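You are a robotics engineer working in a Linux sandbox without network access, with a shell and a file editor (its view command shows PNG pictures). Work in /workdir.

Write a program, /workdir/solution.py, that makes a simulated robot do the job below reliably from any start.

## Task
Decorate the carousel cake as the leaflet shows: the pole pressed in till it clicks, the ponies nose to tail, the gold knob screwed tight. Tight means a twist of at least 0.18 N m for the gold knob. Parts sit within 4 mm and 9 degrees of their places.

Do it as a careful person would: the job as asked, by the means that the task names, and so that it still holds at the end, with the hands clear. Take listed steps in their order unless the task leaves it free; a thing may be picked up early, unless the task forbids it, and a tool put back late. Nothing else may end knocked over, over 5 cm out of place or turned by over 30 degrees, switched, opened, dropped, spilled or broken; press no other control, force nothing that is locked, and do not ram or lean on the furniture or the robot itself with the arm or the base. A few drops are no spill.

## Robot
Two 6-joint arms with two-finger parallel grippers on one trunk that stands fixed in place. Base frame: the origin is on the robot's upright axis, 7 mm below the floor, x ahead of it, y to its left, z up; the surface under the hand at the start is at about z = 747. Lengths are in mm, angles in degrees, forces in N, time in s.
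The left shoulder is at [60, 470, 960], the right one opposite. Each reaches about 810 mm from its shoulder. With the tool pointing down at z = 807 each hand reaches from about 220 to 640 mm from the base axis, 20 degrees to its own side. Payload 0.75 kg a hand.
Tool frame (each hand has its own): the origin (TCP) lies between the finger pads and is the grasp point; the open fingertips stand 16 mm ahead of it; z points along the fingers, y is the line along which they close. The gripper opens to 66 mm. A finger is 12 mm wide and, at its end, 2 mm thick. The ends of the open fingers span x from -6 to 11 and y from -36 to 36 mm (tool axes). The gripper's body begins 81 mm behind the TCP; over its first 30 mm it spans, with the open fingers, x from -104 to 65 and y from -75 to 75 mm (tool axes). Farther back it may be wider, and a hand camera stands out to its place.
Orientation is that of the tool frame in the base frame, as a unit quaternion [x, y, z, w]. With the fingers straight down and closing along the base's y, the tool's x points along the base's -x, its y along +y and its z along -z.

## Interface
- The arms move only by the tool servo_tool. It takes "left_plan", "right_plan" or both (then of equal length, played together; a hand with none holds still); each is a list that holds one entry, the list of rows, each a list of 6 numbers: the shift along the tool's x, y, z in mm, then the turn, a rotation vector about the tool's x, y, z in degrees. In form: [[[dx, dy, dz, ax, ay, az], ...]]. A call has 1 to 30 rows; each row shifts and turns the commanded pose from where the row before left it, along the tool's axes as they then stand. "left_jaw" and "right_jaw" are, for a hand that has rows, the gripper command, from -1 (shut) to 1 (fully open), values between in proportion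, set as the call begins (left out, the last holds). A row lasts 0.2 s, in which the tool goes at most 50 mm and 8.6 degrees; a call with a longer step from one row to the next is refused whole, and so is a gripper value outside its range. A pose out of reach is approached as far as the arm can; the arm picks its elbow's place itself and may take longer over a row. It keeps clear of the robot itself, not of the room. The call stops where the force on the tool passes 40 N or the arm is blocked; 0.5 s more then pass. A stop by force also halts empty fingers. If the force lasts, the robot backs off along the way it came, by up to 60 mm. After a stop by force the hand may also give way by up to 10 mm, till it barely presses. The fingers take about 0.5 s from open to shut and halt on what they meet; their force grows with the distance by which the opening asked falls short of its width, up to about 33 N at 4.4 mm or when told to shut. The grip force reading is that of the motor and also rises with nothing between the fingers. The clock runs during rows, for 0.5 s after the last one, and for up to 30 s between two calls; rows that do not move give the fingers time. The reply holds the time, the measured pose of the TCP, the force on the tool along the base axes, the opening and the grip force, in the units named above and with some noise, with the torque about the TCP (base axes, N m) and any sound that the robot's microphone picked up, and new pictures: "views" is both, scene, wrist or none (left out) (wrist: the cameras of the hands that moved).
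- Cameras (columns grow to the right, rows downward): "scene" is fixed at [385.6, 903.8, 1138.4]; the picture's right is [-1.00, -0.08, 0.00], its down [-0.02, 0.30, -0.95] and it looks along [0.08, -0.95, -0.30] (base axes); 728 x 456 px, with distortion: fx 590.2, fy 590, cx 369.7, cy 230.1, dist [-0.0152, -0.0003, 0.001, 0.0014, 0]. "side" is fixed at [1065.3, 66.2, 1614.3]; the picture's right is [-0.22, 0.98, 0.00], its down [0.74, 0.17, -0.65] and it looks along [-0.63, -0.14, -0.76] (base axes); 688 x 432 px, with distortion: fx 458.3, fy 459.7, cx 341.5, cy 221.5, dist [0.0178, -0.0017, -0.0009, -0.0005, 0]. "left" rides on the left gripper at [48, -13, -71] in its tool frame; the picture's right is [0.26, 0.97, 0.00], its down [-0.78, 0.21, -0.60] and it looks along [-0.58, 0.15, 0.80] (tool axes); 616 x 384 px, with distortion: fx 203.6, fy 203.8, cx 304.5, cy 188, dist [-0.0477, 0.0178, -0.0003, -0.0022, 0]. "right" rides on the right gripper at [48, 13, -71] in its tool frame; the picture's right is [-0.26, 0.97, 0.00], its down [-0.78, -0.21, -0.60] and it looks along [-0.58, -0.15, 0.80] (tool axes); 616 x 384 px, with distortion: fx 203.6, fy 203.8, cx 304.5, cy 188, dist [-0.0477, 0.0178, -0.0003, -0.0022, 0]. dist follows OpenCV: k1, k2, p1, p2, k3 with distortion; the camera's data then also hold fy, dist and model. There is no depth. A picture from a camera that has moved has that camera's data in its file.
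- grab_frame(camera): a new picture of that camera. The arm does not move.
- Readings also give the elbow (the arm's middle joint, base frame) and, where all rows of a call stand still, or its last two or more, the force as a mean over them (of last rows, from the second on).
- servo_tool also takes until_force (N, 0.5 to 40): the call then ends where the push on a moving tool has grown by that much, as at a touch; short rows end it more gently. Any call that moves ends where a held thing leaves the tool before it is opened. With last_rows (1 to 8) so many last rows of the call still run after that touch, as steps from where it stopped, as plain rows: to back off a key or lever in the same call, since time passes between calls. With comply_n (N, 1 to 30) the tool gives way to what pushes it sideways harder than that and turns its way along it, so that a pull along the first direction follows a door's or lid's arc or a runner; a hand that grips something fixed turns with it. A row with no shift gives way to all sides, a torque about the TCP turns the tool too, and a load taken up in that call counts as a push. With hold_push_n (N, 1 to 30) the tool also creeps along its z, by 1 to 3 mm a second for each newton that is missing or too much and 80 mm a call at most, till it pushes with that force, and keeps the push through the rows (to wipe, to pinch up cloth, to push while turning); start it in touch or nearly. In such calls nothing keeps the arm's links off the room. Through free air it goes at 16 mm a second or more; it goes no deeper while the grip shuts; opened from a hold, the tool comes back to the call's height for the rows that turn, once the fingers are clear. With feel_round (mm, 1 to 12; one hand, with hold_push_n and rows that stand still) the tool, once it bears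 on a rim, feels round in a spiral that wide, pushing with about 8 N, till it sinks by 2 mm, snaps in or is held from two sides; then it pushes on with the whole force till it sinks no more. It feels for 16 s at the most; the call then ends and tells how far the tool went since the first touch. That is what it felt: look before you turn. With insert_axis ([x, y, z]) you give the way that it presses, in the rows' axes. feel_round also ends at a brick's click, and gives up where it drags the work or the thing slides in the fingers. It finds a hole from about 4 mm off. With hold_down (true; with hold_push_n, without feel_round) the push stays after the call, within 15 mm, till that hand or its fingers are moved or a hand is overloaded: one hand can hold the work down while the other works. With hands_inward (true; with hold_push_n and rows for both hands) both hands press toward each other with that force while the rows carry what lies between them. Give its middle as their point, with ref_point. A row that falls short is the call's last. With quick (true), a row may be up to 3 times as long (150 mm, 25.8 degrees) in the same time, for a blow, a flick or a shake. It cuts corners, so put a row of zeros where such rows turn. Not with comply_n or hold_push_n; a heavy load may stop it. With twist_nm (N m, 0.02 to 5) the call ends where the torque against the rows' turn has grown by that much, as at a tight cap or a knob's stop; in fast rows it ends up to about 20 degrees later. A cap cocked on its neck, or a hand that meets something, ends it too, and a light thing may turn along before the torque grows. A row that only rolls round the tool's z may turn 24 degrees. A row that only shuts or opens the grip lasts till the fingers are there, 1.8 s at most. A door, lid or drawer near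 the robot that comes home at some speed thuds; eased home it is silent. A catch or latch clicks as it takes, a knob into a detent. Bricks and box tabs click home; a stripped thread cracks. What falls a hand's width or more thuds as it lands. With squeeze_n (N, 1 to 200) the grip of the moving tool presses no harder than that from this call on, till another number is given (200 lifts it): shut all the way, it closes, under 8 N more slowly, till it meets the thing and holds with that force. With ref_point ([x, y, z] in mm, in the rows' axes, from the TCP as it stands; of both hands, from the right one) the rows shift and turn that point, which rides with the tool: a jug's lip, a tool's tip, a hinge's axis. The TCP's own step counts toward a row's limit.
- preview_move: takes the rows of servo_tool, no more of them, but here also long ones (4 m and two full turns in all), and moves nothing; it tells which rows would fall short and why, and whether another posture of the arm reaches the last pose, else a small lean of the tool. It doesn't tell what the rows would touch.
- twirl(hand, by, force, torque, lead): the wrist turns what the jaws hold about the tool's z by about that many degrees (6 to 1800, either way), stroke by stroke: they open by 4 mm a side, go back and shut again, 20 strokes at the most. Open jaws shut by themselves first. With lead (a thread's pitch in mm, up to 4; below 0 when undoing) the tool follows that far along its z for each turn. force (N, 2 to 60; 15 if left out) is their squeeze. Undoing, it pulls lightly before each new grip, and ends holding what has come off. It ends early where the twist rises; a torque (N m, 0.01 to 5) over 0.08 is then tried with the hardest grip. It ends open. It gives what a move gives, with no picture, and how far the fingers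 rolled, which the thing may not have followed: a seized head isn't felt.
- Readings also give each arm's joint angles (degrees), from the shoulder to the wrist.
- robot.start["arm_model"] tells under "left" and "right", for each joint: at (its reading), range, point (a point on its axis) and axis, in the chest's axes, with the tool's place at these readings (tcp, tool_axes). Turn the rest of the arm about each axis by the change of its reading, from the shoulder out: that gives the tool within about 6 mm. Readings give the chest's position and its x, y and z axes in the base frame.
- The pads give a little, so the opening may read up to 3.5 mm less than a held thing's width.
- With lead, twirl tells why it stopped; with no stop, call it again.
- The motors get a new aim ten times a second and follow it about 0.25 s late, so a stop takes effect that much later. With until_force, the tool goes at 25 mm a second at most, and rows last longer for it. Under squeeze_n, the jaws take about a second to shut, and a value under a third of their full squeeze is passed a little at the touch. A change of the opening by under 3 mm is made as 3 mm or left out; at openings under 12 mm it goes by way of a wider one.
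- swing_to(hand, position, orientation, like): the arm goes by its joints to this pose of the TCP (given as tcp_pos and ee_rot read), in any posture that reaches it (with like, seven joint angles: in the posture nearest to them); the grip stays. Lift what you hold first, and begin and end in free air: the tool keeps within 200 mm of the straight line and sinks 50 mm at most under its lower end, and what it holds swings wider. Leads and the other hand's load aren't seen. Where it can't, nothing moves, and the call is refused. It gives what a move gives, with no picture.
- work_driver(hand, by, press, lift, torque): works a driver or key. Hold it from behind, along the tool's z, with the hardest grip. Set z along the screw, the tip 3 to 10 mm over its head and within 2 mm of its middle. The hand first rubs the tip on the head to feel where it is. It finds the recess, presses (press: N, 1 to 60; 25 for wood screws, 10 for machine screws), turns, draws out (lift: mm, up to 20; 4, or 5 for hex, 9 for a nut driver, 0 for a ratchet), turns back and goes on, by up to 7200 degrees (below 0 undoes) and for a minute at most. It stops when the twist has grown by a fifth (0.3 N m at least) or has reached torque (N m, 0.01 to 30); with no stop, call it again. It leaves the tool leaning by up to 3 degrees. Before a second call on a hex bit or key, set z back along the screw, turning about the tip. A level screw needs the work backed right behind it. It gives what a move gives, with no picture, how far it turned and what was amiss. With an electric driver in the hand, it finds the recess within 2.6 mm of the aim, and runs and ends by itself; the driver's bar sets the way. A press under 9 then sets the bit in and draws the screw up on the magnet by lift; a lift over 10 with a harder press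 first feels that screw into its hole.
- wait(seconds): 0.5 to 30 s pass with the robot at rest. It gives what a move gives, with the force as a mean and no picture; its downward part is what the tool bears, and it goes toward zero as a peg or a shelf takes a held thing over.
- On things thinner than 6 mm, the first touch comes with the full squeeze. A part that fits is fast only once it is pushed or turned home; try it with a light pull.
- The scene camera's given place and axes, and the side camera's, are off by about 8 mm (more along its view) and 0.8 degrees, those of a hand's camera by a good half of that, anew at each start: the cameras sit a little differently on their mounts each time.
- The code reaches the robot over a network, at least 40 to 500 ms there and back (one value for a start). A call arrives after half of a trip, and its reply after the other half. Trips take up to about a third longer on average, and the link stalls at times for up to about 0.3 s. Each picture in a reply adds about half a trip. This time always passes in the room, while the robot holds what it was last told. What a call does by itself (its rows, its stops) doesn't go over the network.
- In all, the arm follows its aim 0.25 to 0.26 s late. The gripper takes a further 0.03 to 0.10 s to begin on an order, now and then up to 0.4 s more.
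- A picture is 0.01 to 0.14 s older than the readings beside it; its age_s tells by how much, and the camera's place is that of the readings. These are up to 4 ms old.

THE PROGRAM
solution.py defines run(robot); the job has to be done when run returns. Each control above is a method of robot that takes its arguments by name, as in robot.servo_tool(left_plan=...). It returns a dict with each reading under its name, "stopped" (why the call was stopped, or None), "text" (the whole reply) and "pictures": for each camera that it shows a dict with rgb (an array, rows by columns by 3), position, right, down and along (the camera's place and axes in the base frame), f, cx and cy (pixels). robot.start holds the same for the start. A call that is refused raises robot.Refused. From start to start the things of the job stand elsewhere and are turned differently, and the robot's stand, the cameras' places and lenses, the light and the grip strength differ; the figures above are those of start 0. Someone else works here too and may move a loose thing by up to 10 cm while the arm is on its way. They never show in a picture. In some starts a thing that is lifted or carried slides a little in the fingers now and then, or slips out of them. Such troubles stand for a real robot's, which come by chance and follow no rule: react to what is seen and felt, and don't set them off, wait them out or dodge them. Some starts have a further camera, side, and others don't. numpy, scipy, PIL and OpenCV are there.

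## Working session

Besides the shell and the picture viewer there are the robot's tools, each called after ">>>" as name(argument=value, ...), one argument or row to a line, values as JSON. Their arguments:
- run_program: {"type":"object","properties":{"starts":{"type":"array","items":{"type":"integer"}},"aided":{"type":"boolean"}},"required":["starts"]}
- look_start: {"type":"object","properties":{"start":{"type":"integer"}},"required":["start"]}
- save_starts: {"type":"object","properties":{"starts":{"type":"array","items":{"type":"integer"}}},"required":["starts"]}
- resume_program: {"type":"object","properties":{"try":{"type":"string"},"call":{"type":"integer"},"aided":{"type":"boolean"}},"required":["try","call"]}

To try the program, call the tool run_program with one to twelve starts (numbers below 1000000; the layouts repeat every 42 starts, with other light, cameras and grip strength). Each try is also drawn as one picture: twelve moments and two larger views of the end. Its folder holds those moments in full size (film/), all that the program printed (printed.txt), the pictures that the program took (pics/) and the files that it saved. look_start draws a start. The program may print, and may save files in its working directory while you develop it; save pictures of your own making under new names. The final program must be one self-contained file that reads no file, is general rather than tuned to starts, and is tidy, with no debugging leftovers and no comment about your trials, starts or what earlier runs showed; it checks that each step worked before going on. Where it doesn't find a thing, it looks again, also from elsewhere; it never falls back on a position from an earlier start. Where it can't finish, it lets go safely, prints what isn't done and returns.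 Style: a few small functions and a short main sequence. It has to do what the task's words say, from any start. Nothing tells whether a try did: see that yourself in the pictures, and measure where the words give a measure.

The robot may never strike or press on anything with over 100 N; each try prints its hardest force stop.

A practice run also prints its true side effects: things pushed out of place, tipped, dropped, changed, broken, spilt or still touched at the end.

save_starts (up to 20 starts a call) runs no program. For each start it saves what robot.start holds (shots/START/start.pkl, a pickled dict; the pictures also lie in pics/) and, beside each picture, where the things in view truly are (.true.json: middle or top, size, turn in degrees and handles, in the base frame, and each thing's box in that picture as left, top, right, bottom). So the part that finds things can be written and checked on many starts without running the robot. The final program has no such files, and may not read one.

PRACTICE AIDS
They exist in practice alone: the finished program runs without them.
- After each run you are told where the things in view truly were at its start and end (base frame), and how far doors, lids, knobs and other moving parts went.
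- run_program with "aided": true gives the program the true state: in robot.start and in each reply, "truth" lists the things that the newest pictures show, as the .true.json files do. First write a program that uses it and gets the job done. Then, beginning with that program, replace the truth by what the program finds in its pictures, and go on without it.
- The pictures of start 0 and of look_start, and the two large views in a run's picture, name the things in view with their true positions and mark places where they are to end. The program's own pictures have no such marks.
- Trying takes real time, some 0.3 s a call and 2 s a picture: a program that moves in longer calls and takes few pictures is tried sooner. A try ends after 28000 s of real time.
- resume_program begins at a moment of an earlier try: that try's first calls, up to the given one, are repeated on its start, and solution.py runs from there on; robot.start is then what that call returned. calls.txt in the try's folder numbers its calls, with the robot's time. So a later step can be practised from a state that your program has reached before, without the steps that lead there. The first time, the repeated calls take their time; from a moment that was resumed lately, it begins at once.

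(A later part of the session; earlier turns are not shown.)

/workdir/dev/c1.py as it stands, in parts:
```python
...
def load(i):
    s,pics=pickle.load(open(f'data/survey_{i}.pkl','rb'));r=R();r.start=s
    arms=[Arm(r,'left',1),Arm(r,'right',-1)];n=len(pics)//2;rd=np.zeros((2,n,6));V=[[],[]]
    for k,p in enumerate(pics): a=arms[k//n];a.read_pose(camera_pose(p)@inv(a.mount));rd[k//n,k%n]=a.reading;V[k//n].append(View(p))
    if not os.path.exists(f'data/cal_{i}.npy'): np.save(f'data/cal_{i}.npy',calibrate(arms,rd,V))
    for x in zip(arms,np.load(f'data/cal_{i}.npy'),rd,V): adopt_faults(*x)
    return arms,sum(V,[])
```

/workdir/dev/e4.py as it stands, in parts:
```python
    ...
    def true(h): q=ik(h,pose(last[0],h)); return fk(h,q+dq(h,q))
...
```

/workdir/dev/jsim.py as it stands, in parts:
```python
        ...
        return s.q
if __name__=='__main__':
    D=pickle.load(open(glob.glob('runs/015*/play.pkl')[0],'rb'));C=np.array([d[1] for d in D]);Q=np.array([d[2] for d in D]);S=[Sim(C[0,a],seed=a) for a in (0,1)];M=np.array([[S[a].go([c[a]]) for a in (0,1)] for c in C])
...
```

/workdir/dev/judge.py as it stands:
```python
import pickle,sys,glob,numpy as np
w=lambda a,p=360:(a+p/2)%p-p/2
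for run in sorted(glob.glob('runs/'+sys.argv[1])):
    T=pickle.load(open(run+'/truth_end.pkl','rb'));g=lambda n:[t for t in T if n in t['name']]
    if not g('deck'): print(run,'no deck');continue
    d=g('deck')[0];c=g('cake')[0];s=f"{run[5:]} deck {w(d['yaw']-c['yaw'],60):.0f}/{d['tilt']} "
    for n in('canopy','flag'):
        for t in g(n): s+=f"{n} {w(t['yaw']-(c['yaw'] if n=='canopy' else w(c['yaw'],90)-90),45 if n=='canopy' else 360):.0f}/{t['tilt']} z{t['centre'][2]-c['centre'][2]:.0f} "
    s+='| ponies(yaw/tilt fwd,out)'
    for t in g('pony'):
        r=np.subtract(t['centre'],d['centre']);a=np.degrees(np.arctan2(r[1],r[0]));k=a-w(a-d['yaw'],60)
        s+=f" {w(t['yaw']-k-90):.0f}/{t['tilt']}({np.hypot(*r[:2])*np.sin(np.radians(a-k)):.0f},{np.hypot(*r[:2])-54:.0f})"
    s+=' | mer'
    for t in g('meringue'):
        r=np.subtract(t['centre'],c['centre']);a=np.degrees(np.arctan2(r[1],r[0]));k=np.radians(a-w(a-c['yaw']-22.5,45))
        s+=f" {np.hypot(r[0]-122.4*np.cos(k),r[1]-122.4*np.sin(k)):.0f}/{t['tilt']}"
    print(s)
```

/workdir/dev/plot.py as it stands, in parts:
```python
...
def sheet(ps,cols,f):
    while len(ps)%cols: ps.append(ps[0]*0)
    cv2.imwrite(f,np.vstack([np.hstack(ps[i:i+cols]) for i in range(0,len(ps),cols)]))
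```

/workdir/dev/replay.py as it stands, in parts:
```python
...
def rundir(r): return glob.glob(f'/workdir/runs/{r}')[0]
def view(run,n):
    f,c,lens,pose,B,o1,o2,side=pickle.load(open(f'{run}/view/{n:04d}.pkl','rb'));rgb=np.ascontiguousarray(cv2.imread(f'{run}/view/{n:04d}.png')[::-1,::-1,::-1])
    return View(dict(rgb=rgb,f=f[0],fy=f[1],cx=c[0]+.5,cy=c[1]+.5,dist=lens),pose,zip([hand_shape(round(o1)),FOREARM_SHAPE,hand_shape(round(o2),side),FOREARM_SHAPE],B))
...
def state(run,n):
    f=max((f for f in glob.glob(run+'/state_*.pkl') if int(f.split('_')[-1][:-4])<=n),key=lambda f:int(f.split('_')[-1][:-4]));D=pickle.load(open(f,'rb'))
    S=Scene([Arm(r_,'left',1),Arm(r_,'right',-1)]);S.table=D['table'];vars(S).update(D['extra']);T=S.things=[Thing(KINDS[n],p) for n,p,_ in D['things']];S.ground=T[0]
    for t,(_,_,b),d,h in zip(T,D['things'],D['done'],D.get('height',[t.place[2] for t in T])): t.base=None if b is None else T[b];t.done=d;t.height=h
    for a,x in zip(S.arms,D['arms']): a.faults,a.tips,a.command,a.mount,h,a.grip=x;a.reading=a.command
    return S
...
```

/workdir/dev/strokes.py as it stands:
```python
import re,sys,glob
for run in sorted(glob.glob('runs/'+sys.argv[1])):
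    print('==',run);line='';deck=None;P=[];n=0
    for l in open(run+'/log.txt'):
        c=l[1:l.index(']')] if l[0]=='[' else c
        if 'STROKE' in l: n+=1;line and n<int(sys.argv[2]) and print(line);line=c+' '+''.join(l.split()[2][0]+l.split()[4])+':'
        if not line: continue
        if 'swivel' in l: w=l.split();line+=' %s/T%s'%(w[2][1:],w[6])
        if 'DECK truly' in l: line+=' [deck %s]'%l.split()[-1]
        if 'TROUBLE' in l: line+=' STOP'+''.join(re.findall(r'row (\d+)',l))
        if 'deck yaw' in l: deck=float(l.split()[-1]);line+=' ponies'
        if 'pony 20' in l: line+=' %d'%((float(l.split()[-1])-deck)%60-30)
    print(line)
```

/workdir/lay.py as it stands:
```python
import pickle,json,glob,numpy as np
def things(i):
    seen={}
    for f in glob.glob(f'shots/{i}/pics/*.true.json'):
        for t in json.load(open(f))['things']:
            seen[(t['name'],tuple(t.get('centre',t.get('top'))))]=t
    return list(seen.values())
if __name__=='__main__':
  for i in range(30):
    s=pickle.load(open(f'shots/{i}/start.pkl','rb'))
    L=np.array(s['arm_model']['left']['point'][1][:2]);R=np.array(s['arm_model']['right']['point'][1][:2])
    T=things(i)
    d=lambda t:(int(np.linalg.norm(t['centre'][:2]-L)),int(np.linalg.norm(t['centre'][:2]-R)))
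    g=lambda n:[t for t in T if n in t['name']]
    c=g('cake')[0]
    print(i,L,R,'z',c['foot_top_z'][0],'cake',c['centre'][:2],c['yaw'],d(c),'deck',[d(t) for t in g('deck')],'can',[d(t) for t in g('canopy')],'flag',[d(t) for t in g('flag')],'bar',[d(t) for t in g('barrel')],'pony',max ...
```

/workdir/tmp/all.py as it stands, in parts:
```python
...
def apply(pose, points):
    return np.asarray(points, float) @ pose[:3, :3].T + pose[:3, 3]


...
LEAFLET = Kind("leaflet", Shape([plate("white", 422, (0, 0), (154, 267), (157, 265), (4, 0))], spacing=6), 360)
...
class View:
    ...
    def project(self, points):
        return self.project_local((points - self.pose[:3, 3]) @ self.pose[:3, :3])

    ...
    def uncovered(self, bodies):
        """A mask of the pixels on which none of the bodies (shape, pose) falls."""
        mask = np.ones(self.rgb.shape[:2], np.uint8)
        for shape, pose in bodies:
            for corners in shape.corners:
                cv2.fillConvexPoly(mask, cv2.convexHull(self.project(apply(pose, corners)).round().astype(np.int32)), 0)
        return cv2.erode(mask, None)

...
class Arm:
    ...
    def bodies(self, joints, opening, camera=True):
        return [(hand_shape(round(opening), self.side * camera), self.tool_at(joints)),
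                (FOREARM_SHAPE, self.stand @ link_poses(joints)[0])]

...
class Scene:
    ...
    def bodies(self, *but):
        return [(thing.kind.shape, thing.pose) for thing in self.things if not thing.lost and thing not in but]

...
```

>>> run_program(
  starts=[12,14,17,18,19,20,21,22],
  aided=true,
)

```text
start 12: the program ran to its end; ended at 2131 s after 1102 calls; force stops 0; side effects: none; picture: runs/035_start12/film.png
truly, at the start (base frame, mm): carousel ring cake middle [487.0, 26.0, 792.0], turned -92.0 degrees; carousel deck middle [544.0, 300.0, 756.0], turned -90.0 degrees; carousel barrel middle [378.0, -285.0, 783.0], turned 63.0 degrees; white sugar pony middle [560.0, -171.0, 792.0], turned -91.0 degrees; pink sugar pony middle [502.0, -248.0, 792.0], turned -91.0 degrees; white sugar pony middle [556.0, -327.0, 792.0], turned -91.0 degrees; pink sugar pony middle [558.0, -249.0, 792.0], turned -91.0 degrees; white sugar pony middle [500.0, -326.0, 792.0], turned -91.0 degrees; pink sugar pony middle [504.0, -170.0, 792.0], turned -91.0 degrees; striped canopy middle [345.0, 308.0, 766.0], turned -88.0 degrees; blue flag middle [558.0, 445.0, 779.0], turned -83.0 degrees; pink meringue middle [338.0, -347.0, 762.0], turned -42.0 degrees; yellow meringue middle [492.0, -468.0, 762.0], turned 80.0 degrees; pink meringue middle [352.0, -148.0, 762.0], turned -83.0 degrees; yellow meringue middle [405.0, -147.0, 762.0], turned 92.0 degrees; pink meringue middle [275.0, -434.0, 762.0], turned -81.0 degrees
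truly, at the end (base frame, mm): carousel ring cake middle [445.0, 29.0, 792.0], turned -92.0 degrees; carousel deck middle [445.0, 29.0, 858.0], turned 163.0 degrees; carousel barrel middle [445.0, 29.0, 902.0], turned -171.0 degrees; white sugar pony middle [411.0, -9.0, 893.0], turned -48.0 degrees; pink sugar pony middle [483.0, 71.0, 893.0], turned 130.0 degrees; white sugar pony middle [501.0, 18.0, 893.0], turned 68.0 degrees; pink sugar pony middle [463.0, -24.0, 893.0], turned 13.0 degrees; white sugar pony middle [430.0, 86.0, 893.0], turned -167.0 degrees; pink sugar pony middle [392.0, 49.0, 893.0], turned -108.0 degrees; striped canopy middle [446.0, 29.0, 956.0], turned -62.0 degrees; blue flag middle [445.0, 15.0, 1013.0], turned -92.0 degrees; pink meringue middle [495.0, 141.0, 774.0], turned -27.0 degrees; yellow meringue middle [403.0, 145.0, 774.0], turned -41.0 degrees; pink meringue middle [394.0, -82.0, 774.0], turned 175.0 degrees; yellow meringue middle [560.0, 73.0, 774.0], turned 80.0 degrees; pink meringue middle [333.0, 81.0, 774.0], turned -173.0 degrees
Looking again: the yellow meringue is not where it should be.
Looking again: the knob does not go into its place.
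The cake is decorated.

start 14: the program ran to its end; ended at 1500 s after 862 calls; force stops 0; side effects: none; picture: runs/035_start14/film.png
truly, at the start (base frame, mm): carousel ring cake middle [460.0, -101.0, 777.0], turned -95.0 degrees; carousel deck middle [530.0, 154.0, 741.0], turned -82.0 degrees; carousel barrel middle [419.0, -557.0, 768.0], turned -46.0 degrees; white sugar pony middle [498.0, -307.0, 777.0], turned -96.0 degrees; pink sugar pony middle [433.0, -378.0, 777.0], turned -96.0 degrees; white sugar pony middle [480.0, -462.0, 777.0], turned -96.0 degrees; pink sugar pony middle [489.0, -384.0, 777.0], turned -96.0 degrees; white sugar pony middle [425.0, -456.0, 777.0], turned -96.0 degrees; pink sugar pony middle [442.0, -301.0, 777.0], turned -96.0 degrees; striped canopy middle [338.0, 197.0, 750.0], turned -87.0 degrees; blue flag middle [537.0, 284.0, 764.0], turned -116.0 degrees; pink meringue middle [279.0, -389.0, 747.0], turned -69.0 degrees; yellow meringue middle [562.0, -301.0, 747.0], turned 73.0 degrees; pink meringue middle [368.0, -276.0, 747.0], turned 0.0 degrees; yellow meringue middle [339.0, -365.0, 747.0], turned -42.0 degrees; pink meringue middle [290.0, -504.0, 747.0], turned -28.0 degrees
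truly, at the end (base frame, mm): carousel ring cake middle [431.0, -72.0, 777.0], turned -95.0 degrees; carousel deck middle [431.0, -72.0, 843.0], turned -138.0 degrees; carousel barrel middle [431.0, -72.0, 886.0], turned -102.0 degrees; white sugar pony middle [396.0, -111.0, 878.0], turned -49.0 degrees; pink sugar pony middle [470.0, -31.0, 878.0], turned 130.0 degrees; white sugar pony middle [486.0, -85.0, 878.0], turned 73.0 degrees; pink sugar pony middle [447.0, -123.0, 878.0], turned 11.0 degrees; white sugar pony middle [415.0, -19.0, 878.0], turned -170.0 degrees; pink sugar pony middle [376.0, -60.0, 878.0], turned -111.0 degrees; striped canopy middle [431.0, -72.0, 940.0], turned -155.0 degrees; blue flag middle [431.0, -87.0, 997.0], turned -93.0 degrees; pink meringue middle [488.0, 37.0, 759.0], turned -21.0 degrees; yellow meringue middle [394.0, 44.0, 759.0], turned -27.0 degrees; pink meringue middle [540.0, -130.0, 759.0], turned 10.0 degrees; yellow meringue middle [549.0, -36.0, 759.0], turned 122.0 degrees; pink meringue middle [323.0, -16.0, 759.0], turned 63.0 degrees
Looking again: the yellow meringue is not where it should be.
The cake is decorated.

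start 17: the program ran to its end; ended at 1708 s after 993 calls; force stops 0; side effects: none; picture: runs/035_start17/film.png
truly, at the start (base frame, mm): carousel ring cake middle [488.0, -27.0, 786.0], turned -87.0 degrees; carousel deck middle [558.0, 234.0, 749.0], turned -78.0 degrees; carousel barrel middle [744.0, -310.0, 777.0], turned -3.0 degrees; white sugar pony middle [622.0, -211.0, 786.0], turned -86.0 degrees; pink sugar pony middle [572.0, -293.0, 786.0], turned -86.0 degrees; white sugar pony middle [634.0, -367.0, 786.0], turned -86.0 degrees; pink sugar pony middle [628.0, -289.0, 786.0], turned -86.0 degrees; white sugar pony middle [578.0, -371.0, 786.0], turned -86.0 degrees; pink sugar pony middle [566.0, -216.0, 786.0], turned -86.0 degrees; striped canopy middle [369.0, 228.0, 759.0], turned -94.0 degrees; blue flag middle [531.0, 370.0, 772.0], turned -118.0 degrees; pink meringue middle [699.0, -266.0, 755.0], turned -164.0 degrees; yellow meringue middle [460.0, -239.0, 755.0], turned 84.0 degrees; pink meringue middle [408.0, -269.0, 755.0], turned -34.0 degrees; yellow meringue middle [424.0, -349.0, 755.0], turned -89.0 degrees; pink meringue middle [483.0, -336.0, 755.0], turned 59.0 degrees
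truly, at the end (base frame, mm): carousel ring cake middle [461.0, -32.0, 786.0], turned -84.0 degrees; carousel deck middle [461.0, -33.0, 851.0], turned -125.0 degrees; carousel barrel middle [462.0, -33.0, 895.0], turned 42.0 degrees; white sugar pony middle [433.0, -82.0, 887.0], turned -35.0 degrees; pink sugar pony middle [490.0, 16.0, 887.0], turned 143.0 degrees; white sugar pony middle [516.0, -33.0, 887.0], turned 86.0 degrees; pink sugar pony middle [489.0, -82.0, 887.0], turned 26.0 degrees; white sugar pony middle [436.0, 20.0, 887.0], turned -157.0 degrees; pink sugar pony middle [409.0, -33.0, 887.0], turned -96.0 degrees; striped canopy middle [462.0, -32.0, 949.0], turned -8.0 degrees; blue flag middle [464.0, -47.0, 1006.0], turned -80.0 degrees; pink meringue middle [344.0, 1.0, 767.0], turned 173.0 degrees; yellow meringue middle [569.0, 28.0, 767.0], turned 150.0 degrees; pink meringue middle [427.0, -150.0, 767.0], turned -102.0 degrees; yellow meringue middle [520.0, -140.0, 767.0], turned 134.0 degrees; pink meringue middle [579.0, -67.0, 767.0], turned 139.0 degrees
Looking again: the canopy is not where it should be.
The cake is decorated.

start 18: the program ran to its end; ended at 1352 s after 831 calls; force stops 0; side effects: none; picture: runs/035_start18/film.png
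truly, at the start (base frame, mm): carousel ring cake middle [437.0, -78.0, 793.0], turned -94.0 degrees; carousel deck middle [536.0, 176.0, 756.0], turned -89.0 degrees; carousel barrel middle [283.0, -395.0, 784.0], turned -58.0 degrees; white sugar pony middle [529.0, -278.0, 793.0], turned -89.0 degrees; pink sugar pony middle [475.0, -357.0, 793.0], turned -89.0 degrees; white sugar pony middle [532.0, -434.0, 793.0], turned -89.0 degrees; pink sugar pony middle [530.0, -356.0, 793.0], turned -89.0 degrees; white sugar pony middle [476.0, -435.0, 793.0], turned -89.0 degrees; pink sugar pony middle [473.0, -279.0, 793.0], turned -89.0 degrees; striped canopy middle [338.0, 187.0, 766.0], turned -107.0 degrees; blue flag middle [509.0, 328.0, 779.0], turned -110.0 degrees; pink meringue middle [455.0, -555.0, 762.0], turned -8.0 degrees; yellow meringue middle [410.0, -343.0, 762.0], turned -16.0 degrees; pink meringue middle [380.0, -537.0, 762.0], turned -8.0 degrees; yellow meringue middle [347.0, -290.0, 762.0], turned -175.0 degrees; pink meringue middle [252.0, -493.0, 762.0], turned 160.0 degrees
truly, at the end (base frame, mm): carousel ring cake middle [406.0, -83.0, 793.0], turned -91.0 degrees; carousel deck middle [406.0, -83.0, 858.0], turned -138.0 degrees; carousel barrel middle [406.0, -83.0, 902.0], turned 57.0 degrees; white sugar pony middle [366.0, -120.0, 894.0], turned -48.0 degrees; pink sugar pony middle [449.0, -45.0, 894.0], turned 135.0 degrees; white sugar pony middle [461.0, -96.0, 893.0], turned 74.0 degrees; pink sugar pony middle [422.0, -136.0, 894.0], turned 11.0 degrees; white sugar pony middle [397.0, -27.0, 894.0], turned -170.0 degrees; pink sugar pony middle [354.0, -72.0, 894.0], turned -107.0 degrees; striped canopy middle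 [406.0, -83.0, 956.0], turned -18.0 degrees; blue flag middle [406.0, -98.0, 1013.0], turned -92.0 degrees; pink meringue middle [294.0, -35.0, 774.0], turned 88.0 degrees; yellow meringue middle [450.0, -197.0, 774.0], turned -3.0 degrees; pink meringue middle [454.0, 30.0, 774.0], turned 6.0 degrees; yellow meringue middle [520.0, -38.0, 774.0], turned -24.0 degrees; pink meringue middle [357.0, -196.0, 774.0], turned -10.0 degrees
The cake is decorated.

start 19: the program ran to its end; ended at 1577 s after 840 calls; force stops 0; side effects: none; picture: runs/035_start19/film.png
truly, at the start (base frame, mm): carousel ring cake middle [429.0, -101.0, 778.0], turned -92.0 degrees; carousel deck middle [529.0, 145.0, 742.0], turned -84.0 degrees; carousel barrel middle [420.0, -284.0, 769.0], turned 30.0 degrees; white sugar pony middle [542.0, -307.0, 778.0], turned -93.0 degrees; pink sugar pony middle [483.0, -382.0, 778.0], turned -93.0 degrees; white sugar pony middle [535.0, -463.0, 778.0], turned -93.0 degrees; pink sugar pony middle [538.0, -385.0, 778.0], turned -93.0 degrees; white sugar pony middle [479.0, -460.0, 778.0], turned -93.0 degrees; pink sugar pony middle [486.0, -304.0, 778.0], turned -93.0 degrees; striped canopy middle [339.0, 200.0, 751.0], turned -91.0 degrees; blue flag middle [572.0, 297.0, 765.0], turned -114.0 degrees; pink meringue middle [295.0, -516.0, 748.0], turned 71.0 degrees; yellow meringue middle [301.0, -287.0, 748.0], turned 110.0 degrees; pink meringue middle [253.0, -190.0, 748.0], turned 67.0 degrees; yellow meringue middle [418.0, -420.0, 748.0], turned -99.0 degrees; pink meringue middle [429.0, -575.0, 748.0], turned 175.0 degrees
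truly, at the end (base frame, mm): carousel ring cake middle [391.0, -100.0, 778.0], turned -94.0 degrees; carousel deck middle [392.0, -100.0, 844.0], turned -143.0 degrees; carousel barrel middle [391.0, -100.0, 887.0], turned 53.0 degrees; white sugar pony middle [350.0, -138.0, 879.0], turned -53.0 degrees; pink sugar pony middle [438.0, -64.0, 879.0], turned 127.0 degrees; white sugar pony middle [446.0, -118.0, 879.0], turned 67.0 degrees; pink sugar pony middle [404.0, -156.0, 879.0], turned 7.0 degrees; white sugar pony middle [380.0, -46.0, 879.0], turned -172.0 degrees; pink sugar pony middle [345.0, -77.0, 879.0], turned -113.0 degrees; striped canopy middle [391.0, -99.0, 941.0], turned 156.0 degrees; blue flag middle [392.0, -115.0, 999.0], turned -90.0 degrees; pink meringue middle [446.0, 10.0, 760.0], turned -157.0 degrees; yellow meringue middle [275.0, -138.0, 760.0], turned -28.0 degrees; pink meringue middle [336.0, -210.0, 760.0], turned -59.0 degrees; yellow meringue middle [507.0, -61.0, 760.0], turned -27.0 degrees; pink meringue middle [281.0, -46.0, 760.0], turned -92.0 degrees
Looking again: the yellow meringue is not where it should be.
The cake is decorated.

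start 20: the program ran to its end; ended at 1727 s after 1029 calls; force stops 0; side effects: none; picture: runs/035_start20/film.png
truly, at the start (base frame, mm): carousel ring cake middle [483.0, 9.0, 779.0], turned -86.0 degrees; carousel deck middle [537.0, 263.0, 742.0], turned -74.0 degrees; carousel barrel middle [296.0, -151.0, 770.0], turned -173.0 degrees; white sugar pony middle [543.0, -210.0, 779.0], turned -91.0 degrees; pink sugar pony middle [485.0, -287.0, 779.0], turned -91.0 degrees; white sugar pony middle [539.0, -366.0, 779.0], turned -91.0 degrees; pink sugar pony middle [541.0, -288.0, 779.0], turned -91.0 degrees; white sugar pony middle [483.0, -365.0, 779.0], turned -91.0 degrees; pink sugar pony middle [487.0, -209.0, 779.0], turned -91.0 degrees; striped canopy middle [334.0, 256.0, 752.0], turned -87.0 degrees; blue flag middle [499.0, 389.0, 766.0], turned -114.0 degrees; pink meringue middle [347.0, -230.0, 748.0], turned 68.0 degrees; yellow meringue middle [622.0, -219.0, 748.0], turned -74.0 degrees; pink meringue middle [616.0, -382.0, 748.0], turned 148.0 degrees; yellow meringue middle [434.0, -427.0, 748.0], turned 25.0 degrees; pink meringue middle [310.0, -285.0, 748.0], turned 145.0 degrees
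truly, at the end (base frame, mm): carousel ring cake middle [446.0, 4.0, 779.0], turned -83.0 degrees; carousel deck middle [447.0, 4.0, 845.0], turned -7.0 degrees; carousel barrel middle [447.0, 4.0, 888.0], turned 58.0 degrees; white sugar pony middle [420.0, -40.0, 880.0], turned -40.0 degrees; pink sugar pony middle [477.0, 52.0, 880.0], turned 145.0 degrees; white sugar pony middle [422.0, 57.0, 880.0], turned -158.0 degrees; pink sugar pony middle [398.0, 9.0, 880.0], turned -97.0 degrees; white sugar pony middle [499.0, 2.0, 880.0], turned 83.0 degrees; pink sugar pony middle [473.0, -46.0, 880.0], turned 20.0 degrees; striped canopy middle [447.0, 4.0, 942.0], turned 167.0 degrees; blue flag middle [448.0, -11.0, 999.0], turned -83.0 degrees; pink meringue middle [413.0, -115.0, 760.0], turned -23.0 degrees; yellow meringue middle [553.0, 65.0, 760.0], turned -142.0 degrees; pink meringue middle [479.0, 122.0, 760.0], turned 60.0 degrees; yellow meringue middle [507.0, -103.0, 760.0], turned 45.0 degrees; pink meringue middle [565.0, -29.0, 760.0], turned 129.0 degrees
Looking again: the pink pony does not go into its place.
The cake is decorated.

start 21: the program ran to its end; ended at 1965 s after 968 calls; force stops 0; side effects: none; picture: runs/035_start21/film.png
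truly, at the start (base frame, mm): carousel ring cake middle [448.0, -73.0, 791.0], turned -91.0 degrees; carousel deck middle [533.0, 174.0, 755.0], turned -93.0 degrees; carousel barrel middle [411.0, -545.0, 782.0], turned 78.0 degrees; white sugar pony middle [534.0, -279.0, 791.0], turned -94.0 degrees; pink sugar pony middle [473.0, -353.0, 791.0], turned -94.0 degrees; white sugar pony middle [524.0, -434.0, 791.0], turned -94.0 degrees; pink sugar pony middle [529.0, -356.0, 791.0], turned -94.0 degrees; white sugar pony middle [468.0, -431.0, 791.0], turned -94.0 degrees; pink sugar pony middle [478.0, -275.0, 791.0], turned -94.0 degrees; striped canopy middle [340.0, 193.0, 765.0], turned -88.0 degrees; blue flag middle [658.0, 336.0, 778.0], turned -65.0 degrees; pink meringue middle [296.0, -244.0, 761.0], turned -83.0 degrees; yellow meringue middle [384.0, -304.0, 761.0], turned -87.0 degrees; pink meringue middle [396.0, -398.0, 761.0], turned -137.0 degrees; yellow meringue middle [685.0, -274.0, 761.0], turned -164.0 degrees; pink meringue middle [333.0, -326.0, 761.0], turned -111.0 degrees
truly, at the end (base frame, mm): carousel ring cake middle [425.0, -67.0, 791.0], turned -89.0 degrees; carousel deck middle [425.0, -67.0, 857.0], turned -74.0 degrees; carousel barrel middle [425.0, -67.0, 901.0], turned 7.0 degrees; white sugar pony middle [393.0, -107.0, 892.0], turned -45.0 degrees; pink sugar pony middle [461.0, -23.0, 892.0], turned 139.0 degrees; white sugar pony middle [481.0, -75.0, 892.0], turned 79.0 degrees; pink sugar pony middle [445.0, -119.0, 892.0], turned 15.0 degrees; white sugar pony middle [414.0, -16.0, 892.0], turned -166.0 degrees; pink sugar pony middle [377.0, -56.0, 892.0], turned -100.0 degrees; striped canopy middle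 [425.0, -66.0, 955.0], turned -144.0 degrees; blue flag middle [430.0, -81.0, 1012.0], turned -72.0 degrees; pink meringue middle [380.0, -181.0, 773.0], turned 59.0 degrees; yellow meringue middle [538.0, -17.0, 773.0], turned -22.0 degrees; pink meringue middle [470.0, 48.0, 773.0], turned -125.0 degrees; yellow meringue middle [376.0, 45.0, 773.0], turned 34.0 degrees; pink meringue middle [539.0, -112.0, 773.0], turned 123.0 degrees
Looking again: the pink pony does not go into its place.
Looking again: the white pony does not go into its place.
The cake is decorated.

start 22: the program ran to its end; ended at 2139 s after 1039 calls; force stops 0; side effects: none; picture: runs/035_start22/film.png
truly, at the start (base frame, mm): carousel ring cake middle [489.0, -128.0, 776.0], turned -89.0 degrees; carousel deck middle [552.0, 119.0, 739.0], turned -80.0 degrees; carousel barrel middle [434.0, -485.0, 767.0], turned 117.0 degrees; white sugar pony middle [617.0, -337.0, 776.0], turned -100.0 degrees; pink sugar pony middle [548.0, -404.0, 776.0], turned -100.0 degrees; white sugar pony middle [589.0, -490.0, 776.0], turned -100.0 degrees; pink sugar pony middle [603.0, -414.0, 776.0], turned -100.0 degrees; white sugar pony middle [534.0, -480.0, 776.0], turned -100.0 degrees; pink sugar pony middle [562.0, -327.0, 776.0], turned -100.0 degrees; striped canopy middle [352.0, 168.0, 749.0], turned -86.0 degrees; blue flag middle [570.0, 253.0, 762.0], turned -86.0 degrees; pink meringue middle [352.0, -406.0, 745.0], turned 88.0 degrees; yellow meringue middle [325.0, -304.0, 745.0], turned -17.0 degrees; pink meringue middle [460.0, -328.0, 745.0], turned 18.0 degrees; yellow meringue middle [389.0, -310.0, 745.0], turned 61.0 degrees; pink meringue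 middle [270.0, -509.0, 745.0], turned -47.0 degrees
truly, at the end (base frame, mm): carousel ring cake middle [472.0, -91.0, 776.0], turned -90.0 degrees; carousel deck middle [472.0, -91.0, 841.0], turned -78.0 degrees; carousel barrel middle [472.0, -91.0, 885.0], turned -128.0 degrees; white sugar pony middle [434.0, -133.0, 876.0], turned -46.0 degrees; pink sugar pony middle [510.0, -50.0, 876.0], turned 133.0 degrees; white sugar pony middle [527.0, -104.0, 876.0], turned 71.0 degrees; pink sugar pony middle [489.0, -145.0, 876.0], turned 9.0 degrees; white sugar pony middle [455.0, -37.0, 876.0], turned -167.0 degrees; pink sugar pony middle [421.0, -81.0, 876.0], turned -106.0 degrees; striped canopy middle [472.0, -91.0, 939.0], turned 161.0 degrees; blue flag middle [472.0, -106.0, 996.0], turned -91.0 degrees; pink meringue middle [585.0, -138.0, 757.0], turned -16.0 degrees; yellow meringue middle [358.0, -138.0, 757.0], turned 75.0 degrees; pink meringue middle [424.0, -205.0, 757.0], turned -163.0 degrees; pink meringue middle [519.0, 23.0, 757.0], turned -68.0 degrees; yellow meringue middle [425.0, 22.0, 757.0], turned 141.0 degrees
Looking again: the knob does not go into its place.
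The cake is decorated.
```

```bash
cd /workdir; cp solution.py tmp/solution_035.py; python dev/judge.py '035*'; for r in 12 14 17 18 19 20 21 22; do python dev/strokes.py "035*$r*" 30 | cut -c1-170 | tail -2; tail -1 runs/035_start$r/log.txt; grep TROUBLE runs/035_start$r/log.txt | tr '\n' ' ' | sed 's/TROUBLE the//g; s/is not where it should be/unseen/g'; echo; done
```

```text
035_start12 deck 15/0 canopy -15/0 z164 flag 0/7 z221 | ponies(yaw/tilt fwd,out) -1/8(5,-3) -3/8(5,3) -5/8(6,3) 0/8(6,2) 0/7(2,5) -1/8(-4,3) | mer 1/0 2/0 0/0 1/0 1/0
035_start14 deck 17/0 canopy -15/0 z163 flag 2/7 z220 | ponies(yaw/tilt fwd,out) -1/8(6,-2) -2/8(4,3) 1/8(5,3) -1/8(5,-1) -2/8(5,1) -3/8(6,2) | mer 1/0 1/0 2/0 2/0 1/0
035_start17 deck 19/0 canopy -14/0 z163 flag 4/8 z220 | ponies(yaw/tilt fwd,out) 0/8(5,2) -2/8(4,3) 1/7(5,1) 1/8(5,2) -2/8(0,5) -1/8(5,-2) | mer 2/0 2/0 1/0 1/0 1/0
035_start18 deck 13/0 canopy -17/0 z163 flag -1/8 z220 | ponies(yaw/tilt fwd,out) 0/0(1,0) 3/7(-1,3) 2/8(5,3) -1/7(5,1) -2/8(-3,3) 1/8(6,-1) | mer 1/0 1/0 1/0 0/0 1/0
035_start19 deck 11/0 canopy -20/0 z163 flag 4/7 z221 | ponies(yaw/tilt fwd,out) 0/8(5,3) 0/8(1,4) 0/8(5,3) 0/8(5,3) 1/7(5,1) 0/8(-3,-2) | mer 1/0 1/0 1/0 0/0 1/0
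035_start20 deck 16/0 canopy -20/0 z163 flag 0/7 z220 | ponies(yaw/tilt fwd,out) -3/8(5,-2) 2/8(5,3) -1/7(2,5) 0/8(1,-5) 0/8(4,-2) -3/8(4,2) | mer 1/0 1/0 0/0 1/0 1/0
035_start21 deck 15/0 canopy -10/0 z164 flag 17/8 z221 | ponies(yaw/tilt fwd,out) -1/8(5,-3) 3/8(5,3) 3/8(6,3) -1/8(5,2) -2/8(-3,-2) 4/8(1,-5) | mer 0/0 1/0 1/0 0/0 0/0
035_start22 deck 12/0 canopy -19/0 z163 flag -1/8 z220 | ponies(yaw/tilt fwd,out) 2/8(6,3) 1/8(5,2) -1/8(5,3) -3/8(5,3) 1/8(5,3) 2/8(6,-2) | mer 0/0 1/0 1/0 1/0 1/0
1051 l35: 14/T0.19 14/T0.2
1065 l35: [deck 163] 23/T0.3
[1102] END 2643s cpu 283 mem 214
[248]  yellow meringue unseen [292]  yellow meringue unseen [292]  pink meringue unseen [787]  knob does not go into its place 
791 r0: 55/T0.07 23/T0.08 14/T0.14 14/T0.12 14/T0.14 14/T0.15 14/T0.14 14/T0.17
818 r0: [deck -138] 24/T0.16 11/T0.11 1/T0.16
[862] END 1948s cpu 240 mem 214
[224]  yellow meringue unseen [268]  yellow meringue unseen [327]  yellow meringue unseen 
913 r42: [deck -117] 14/T0.08
928 r42: [deck -125] 23/T0.25 12/T0.11
[993] END 2299s cpu 249 mem 214
[626]  canopy unseen [669]  canopy unseen 
750 r7: 54/T0.12 23/T0.13 14/T0.12 14/T0.15 14/T0.12 14/T0.16 14/T0.13 14/T0.12 [deck -124] 14/T0.15
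777 r7: [deck -138] 24/T0.25 21/T0.09 1/T0.14
[831] END 1860s cpu 212 mem 215

769 r14: 47/T0.14 14/T0.09 14/T0.12 14/T0.11 14/T0.12 14/T0.18 [deck -128] 14/T0.18
792 r14: [deck -143] 24/T0.17 26/T0.11
[840] END 1989s cpu 238 mem 218
[218]  yellow meringue unseen [262]  yellow meringue unseen 
972 l49: 14/T0.12 14/T0.15 14/T0.16 14/T0.15 14/T0.14 14/T0.11
995 l49: [deck -7] 23/T0.3
[1029] END 2250s cpu 248 mem 212
[543]  pink pony does not go into its place 
897 r0: 55/T0.16 23/T0.11 14/T0.13 14/T0.17 14/T0.11 14/T0.19 14/T0.15 14/T0.16 14/T0.19 14/T0.18
929 r0: [deck -74] 24/T0.19
[968] END 2442s cpu 260 mem 213
[122]  pink meringue unseen [466]  pink pony does not go into its place [668]  white pony does not go into its place 
953 r7: 13/T0.17 14/T0.17 13/T0.16 [deck -62] 14/T0.2
973 r7: [deck -77] 23/T0.19 7/T0.14 9/T0.18
[1039] END 2596s cpu 250 mem 212
[719]  knob does not go into its place [776]  pink meringue unseen 
```

```bash
cd /workdir && ls -la tmp/*.png data pics | head -60; cat dev/rect.py | head -30
```

```text
-rw-r--r-- 1 agent agent  362202 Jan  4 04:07 tmp/a.png
-rw-r--r-- 1 agent agent  689004 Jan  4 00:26 tmp/b.png
-rw-r--r-- 1 agent agent 2600864 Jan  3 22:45 tmp/scene0.png
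-rw-r--r-- 1 agent agent 2705871 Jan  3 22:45 tmp/scene1.png
-rw-r--r-- 1 agent agent 2427643 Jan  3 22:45 tmp/side0.png
-rw-r--r-- 1 agent agent 2316909 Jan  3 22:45 tmp/side1.png

data:
total 172136
drwxr-xr-x  2 agent agent     4096 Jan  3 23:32 .
drwxr-xr-x 11 agent agent     4096 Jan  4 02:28 ..
-rw-r--r--  1 agent agent      480 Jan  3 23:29 cal_0.npy
-rw-r--r--  1 agent agent      480 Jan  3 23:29 cal_1.npy
-rw-r--r--  1 agent agent      480 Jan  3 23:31 cal_10.npy
-rw-r--r--  1 agent agent      480 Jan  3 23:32 cal_11.npy
-rw-r--r--  1 agent agent      480 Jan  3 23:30 cal_2.npy
-rw-r--r--  1 agent agent      480 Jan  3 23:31 cal_3.npy
-rw-r--r--  1 agent agent      480 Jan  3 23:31 cal_4.npy
-rw-r--r--  1 agent agent      480 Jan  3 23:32 cal_5.npy
-rw-r--r--  1 agent agent      480 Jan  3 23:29 cal_6.npy
-rw-r--r--  1 agent agent      480 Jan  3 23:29 cal_7.npy
-rw-r--r--  1 agent agent      480 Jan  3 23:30 cal_8.npy
-rw-r--r--  1 agent agent      480 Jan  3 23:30 cal_9.npy
-rw-r--r--  1 agent agent     4167 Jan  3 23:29 scene_0.pkl
-rw-r--r--  1 agent agent     4167 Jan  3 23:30 scene_1.pkl
-rw-r--r--  1 agent agent     4167 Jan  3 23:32 scene_10.pkl
-rw-r--r--  1 agent agent     4167 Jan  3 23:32 scene_11.pkl
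-rw-r--r--  1 agent agent     4167 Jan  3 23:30 scene_2.pkl
-rw-r--r--  1 agent agent     4167 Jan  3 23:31 scene_3.pkl
-rw-r--r--  1 agent agent     4167 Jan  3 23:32 scene_4.pkl
-rw-r--r--  1 agent agent     4167 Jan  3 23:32 scene_5.pkl
-rw-r--r--  1 agent agent     4167 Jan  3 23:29 scene_6.pkl
-rw-r--r--  1 agent agent     4167 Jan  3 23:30 scene_7.pkl
-rw-r--r--  1 agent agent     4167 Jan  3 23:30 scene_8.pkl
-rw-r--r--  1 agent agent     4167 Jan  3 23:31 scene_9.pkl
-rw-r--r--  1 agent agent 14673889 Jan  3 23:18 survey_0.pkl
-rw-r--r--  1 agent agent 14673891 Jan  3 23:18 survey_1.pkl
-rw-r--r--  1 agent agent 14673883 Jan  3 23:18 survey_10.pkl
-rw-r--r--  1 agent agent 14673881 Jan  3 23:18 survey_11.pkl
-rw-r--r--  1 agent agent 14673871 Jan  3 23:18 survey_2.pkl
-rw-r--r--  1 agent agent 14673887 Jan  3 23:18 survey_3.pkl
-rw-r--r--  1 agent agent 14673883 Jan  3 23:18 survey_4.pkl
-rw-r--r--  1 agent agent 14673881 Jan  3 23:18 survey_5.pkl
-rw-r--r--  1 agent agent 14673881 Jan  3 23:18 survey_6.pkl
-rw-r--r--  1 agent agent 14673883 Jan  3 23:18 survey_7.pkl
-rw-r--r--  1 agent agent 14673884 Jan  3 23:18 survey_8.pkl
-rw-r--r--  1 agent agent 14673880 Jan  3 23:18 survey_9.pkl

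pics:
total 8
drwxr-xr-x  2 agent agent 4096 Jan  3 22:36 .
drwxr-xr-x 11 agent agent 4096 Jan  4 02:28 ..
from dev.cal import *
def rect(v,o,ax,ay,w,h,s,grid=10):
    u,t=np.meshgrid((np.arange(int(w*s))-w*s/2)/s,-(np.arange(int(h*s))-h*s/2)/s)
    P=np.array(o)+u[...,None]*np.array(ax)+t[...,None]*np.array(ay)
    im=cv2.remap(v['c']['rgb'][...,::-1],proj(v['c'],P,v['C']).astype(np.float32),None,cv2.INTER_CUBIC)
    for a in np.arange(-(w//2//grid)*grid,w/2,grid):
        for b in np.arange(-(h//2//grid)*grid,h/2,grid): cv2.circle(im,(int(round((a+w/2)*s)),int(round((h/2-b)*s))),2 if a==0 and b==0 else 1,(255,0,255),-1)
    return im
def side(v,o,w,h,s,grid=10):
    d=np.array(o)-v['C'][:3,3];return rect(v,o,unit([d[1],-d[0],0]),[0,0,1],w,h,s,grid)
def top(v,o,w,h,s,grid=10): return rect(v,o,[0,-1,0],[1,0,0],w,h,s,grid)
```

```bash
cd /workdir && cat > dev/leaf.py <<'EOF'
import sys;sys.path.insert(0,'.')
from dev.replay import *
run=rundir(sys.argv[1]);S=state(run,200);P=S[LEAFLET].pose;k=2.6
u,t=np.meshgrid(np.arange(211,-211,-1/k),np.arange(308,0,-1/k));pts=apply(P,np.dstack([t*.5,u,t*.866]))
best=np.zeros(u.shape);out=np.zeros(u.shape+(3,),np.uint8)
for f in sorted(glob.glob(run+'/view/*.png')):
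    n=int(f[-8:-4]);v=view(run,n);px=v.project(pts[::4,::4]).astype(np.float32)
    J=np.stack([np.gradient(px,axis=0),np.gradient(px,axis=1)],-1);res=np.linalg.svd(J,compute_uv=False)[...,1]/4
    St=state(run,max(n,60));m=v.uncovered(v.blockers[::2]+St.bodies(St[LEAFLET],St.ground));m=cv2.erode(m,None,iterations=6)
    g=cv2.blur(v.rgb.min(-1),(31,31))>140
    res=cv2.resize(res*cv2.remap(m*g,px,None,cv2.INTER_NEAREST),u.shape[::-1]);w=res>best*1.1
    if w.mean()>.02: out[w]=cv2.remap(v.rgb,v.project(pts).astype(np.float32),None,cv2.INTER_CUBIC)[w];best[w]=res[w]
cv2.imwrite('tmp/a.png',out[...,::-1])
EOF
python dev/leaf.py '035*22'
```

```text
(no output)
```

View /workdir/tmp/a.png

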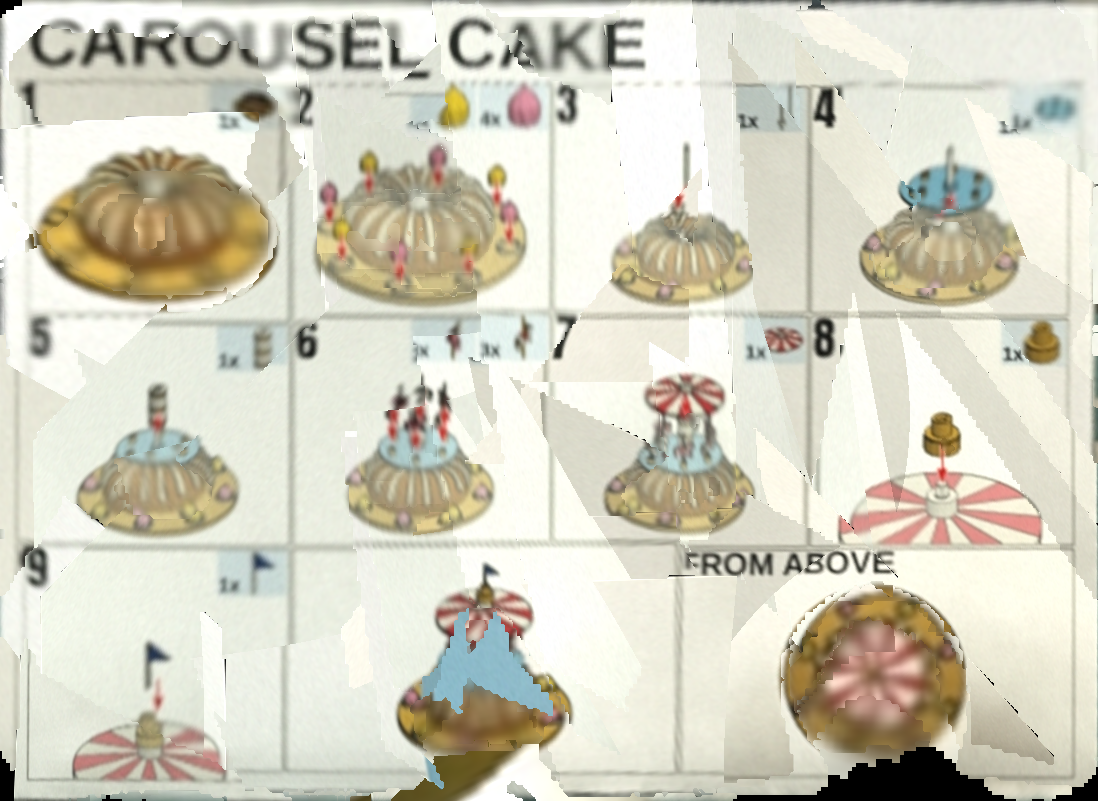

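```bash
cd /workdir && cat > dev/leaf.py <<'EOF'
import sys;sys.path.insert(0,'.')
from dev.replay import *
def crop(run,x0,y0,x1,y1,k=1):
    S=state(run,200);P=S[LEAFLET].pose
    u,t=np.meshgrid(211-np.arange(x0,x1,1/k)/2.6,308-np.arange(y0,y1,1/k)/2.6);pts=apply(P,np.dstack([t*.5,u,t*.866]));C=[]
    for f in sorted(glob.glob(run+'/view/*.png')):
        n=int(f[-8:-4]);v=view(run,n);px=v.project(pts[::8,::8]).astype(np.float32)
        J=np.stack([np.gradient(px,axis=0),np.gradient(px,axis=1)],-1);res=np.linalg.svd(J,compute_uv=False)[...,1].mean()
        St=state(run,max(n,60));m=v.uncovered(v.blockers[::2]+St.bodies(St[LEAFLET],St.ground));g=cv2.blur(v.rgb.min(-1),(31,31))>70
        C.append((res*cv2.remap(m*g,px,None,cv2.INTER_NEAREST).mean()**6,n))
    v=view(run,max(C)[1]);im=cv2.remap(v.rgb[...,::-1],v.project(pts).astype(np.float32),None,cv2.INTER_CUBIC);cv2.putText(im,run[-7:],(3,14),0,.5,(0,0,255));return im
if __name__=='__main__':
    R=[rundir(r) for r in sys.argv[1:]]
    sheet([crop(r,*b) for b in((740,540,1010,790),(285,75,555,325)) for r in R],len(R),'tmp/a.png')
EOF
python dev/leaf.py '035*12' '034*13' '035*14' '035*17' '035*21' '035*22'
```

```text
(no output)
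```

View /workdir/tmp/a.png

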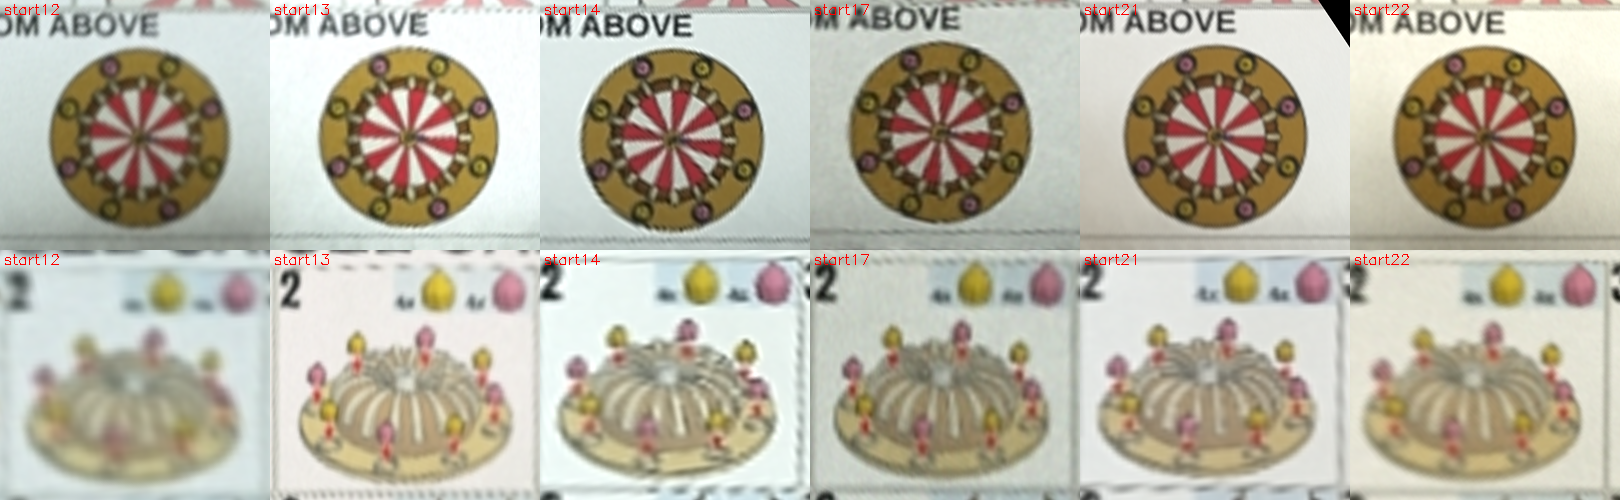

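View /workdir/start0/pics/000_side.png

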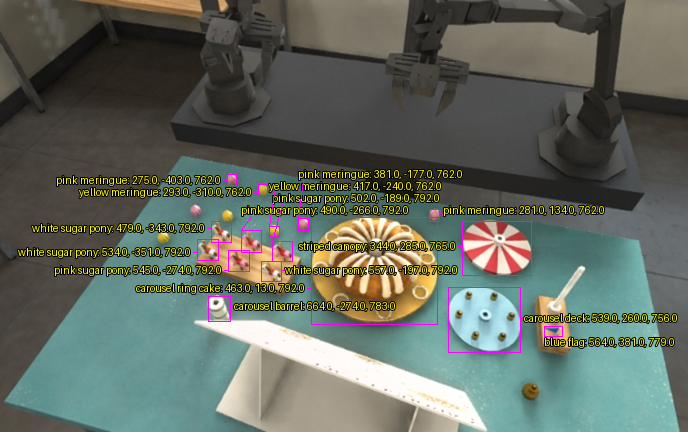

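```bash
cd /workdir && ls runs | tr '\n' ' '; for r in runs/*; do [ -d $r/view ] && echo -n "$r:$(ls $r/view | wc -l) "; done; python - <<'EOF'
import json,glob
for r in range(30):
    f=glob.glob(f'/workdir/shots/{r}/pics/*scene*.true.json')[0];J=json.load(open(f));J=J if isinstance(J,list) else J.get('things',J)
    print(r,[t['yaw'] for t in J if 'cake' in t['name']],end=' ')
print(J[0])
EOF
```

```text
003_start2 004_start2 005_start2 006_start0 007_start0 008_start0 009_start0 010_start0 010_start1 010_start2 010_start3 011_start10 011_start11 011_start4 011_start5 011_start6 011_start7 011_start8 011_start9 012_start7 013_start7 014_start7 015_start7 016_start7 017_start7 018_start7 019_start7 020_start7 021_start7 022_start7 023_start7 024_start7 025_start7 026_start7 027_start7 028_start7 029_start7 030_start7 031_start7 032_start7 033_start12 033_start13 033_start14 034_start12 034_start13 034_start14 034_start15 034_start16 034_start17 035_start12 035_start14 035_start17 035_start18 035_start19 035_start20 035_start21 035_start22 runs/012_start7:36 runs/013_start7:20 runs/014_start7:18 runs/019_start7:24 runs/020_start7:66 runs/021_start7:18 runs/022_start7:14 runs/023_start7:20 runs/024_start7:8 runs/025_start7:12 runs/026_start7:18 runs/027_start7:22 runs/028_start7:52 runs/029_start7:40 runs/030_start7:28 runs/031_start7:8 runs/032_start7:74 runs/033_start12:510 runs/033_start13:482 runs/033_start14:138 runs/034_start12:828 runs/034_start13:432 runs/034_start14:1770 runs/034_start15:366 runs/034_start16:692 runs/034_start17:1942 runs/035_start12:476 runs/035_start14:382 runs/035_start17:420 runs/035_start18:336 runs/035_start19:374 runs/035_start20:416 runs/035_start21:422 runs/035_start22:420 0 [-93.0] 1 [-91.0] 2 [-96.0] 3 [-87.0] 4 [-94.0] 5 [-96.0] 6 [-90.0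] 7 [-91.0] 8 [-85.0] 9 [-97.0] 10 [-91.0] 11 [-88.0] 12 [-92.0] 13 [179.0] 14 [-95.0] 15 [-98.0] 16 [-88.0] 17 [-87.0] 18 [-94.0] 19 [-92.0] 20 [-86.0] 21 [-91.0] 22 [-89.0] 23 [-90.0] 24 [-94.0] 25 [-98.0] 26 [-82.0] 27 [-89.0] 28 [-92.0] 29 [-92.0] {'name': 'carousel ring cake', 'centre': [504.0, -33.0, 793.0], 'size': [284.0, 284.0, 90.0], 'yaw': -92.0, 'tilt': 0, 'foot_top_z': [748.0, 838.0], 'box': [343, 221, 468, 289]}
```

```bash
cd /workdir && cat dev/scenes.py | head -30; ls runs/003_start2/pics | head -40 | tr '\n' ' '
```

```text
import sys,os;sys.path.insert(0,'.')
from dev.lib import *
import dev.lib as L
from lay import things as truth
KINDS={k.name:k for k in vars(L).values() if isinstance(k,Kind)}
class R: pass
r=R();r.start=pickle.load(open('/workdir/shots/0/start.pkl','rb'));ARMS=[Arm(r,'left',1),Arm(r,'right',-1)]
def scene(i):
    S=Scene(ARMS)
    if os.path.exists(f'data/scene_{i}.pkl'): S.things+=[Thing(KINDS[n],p) for n,p in pickle.load(open(f'data/scene_{i}.pkl','rb'))]
    else:
        for t in truth(i):
            k=[k for n,k in KINDS.items() if n in t['name'].replace(' sugar','')][0];S.things.append(Thing(k,upright([*t['centre'][:2],t['foot_top_z'][0]],t['yaw'])@shift(-12*(k is FLAG))))
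        S.things.append(Thing(LEAFLET,upright(S[CAKE].place+[215,0,0])))
        if any(t.kind is FLAG for t in S.things):
            S.things+=[Thing(BLOCK,upright(S[FLAG].place+[-28,0,-4])),Thing(POLE,upright(S[FLAG].place+[-56,0,5]))]
    S.table=S[CAKE].place[2];S[CAKE].pose=upright(S[CAKE].place,wrap(yaw_of(S[CAKE].pose),45));return S
000_left.json 000_left.png 000_right.json 000_right.png 000_scene.json 000_scene.png 000_side.json 000_side.png 
```

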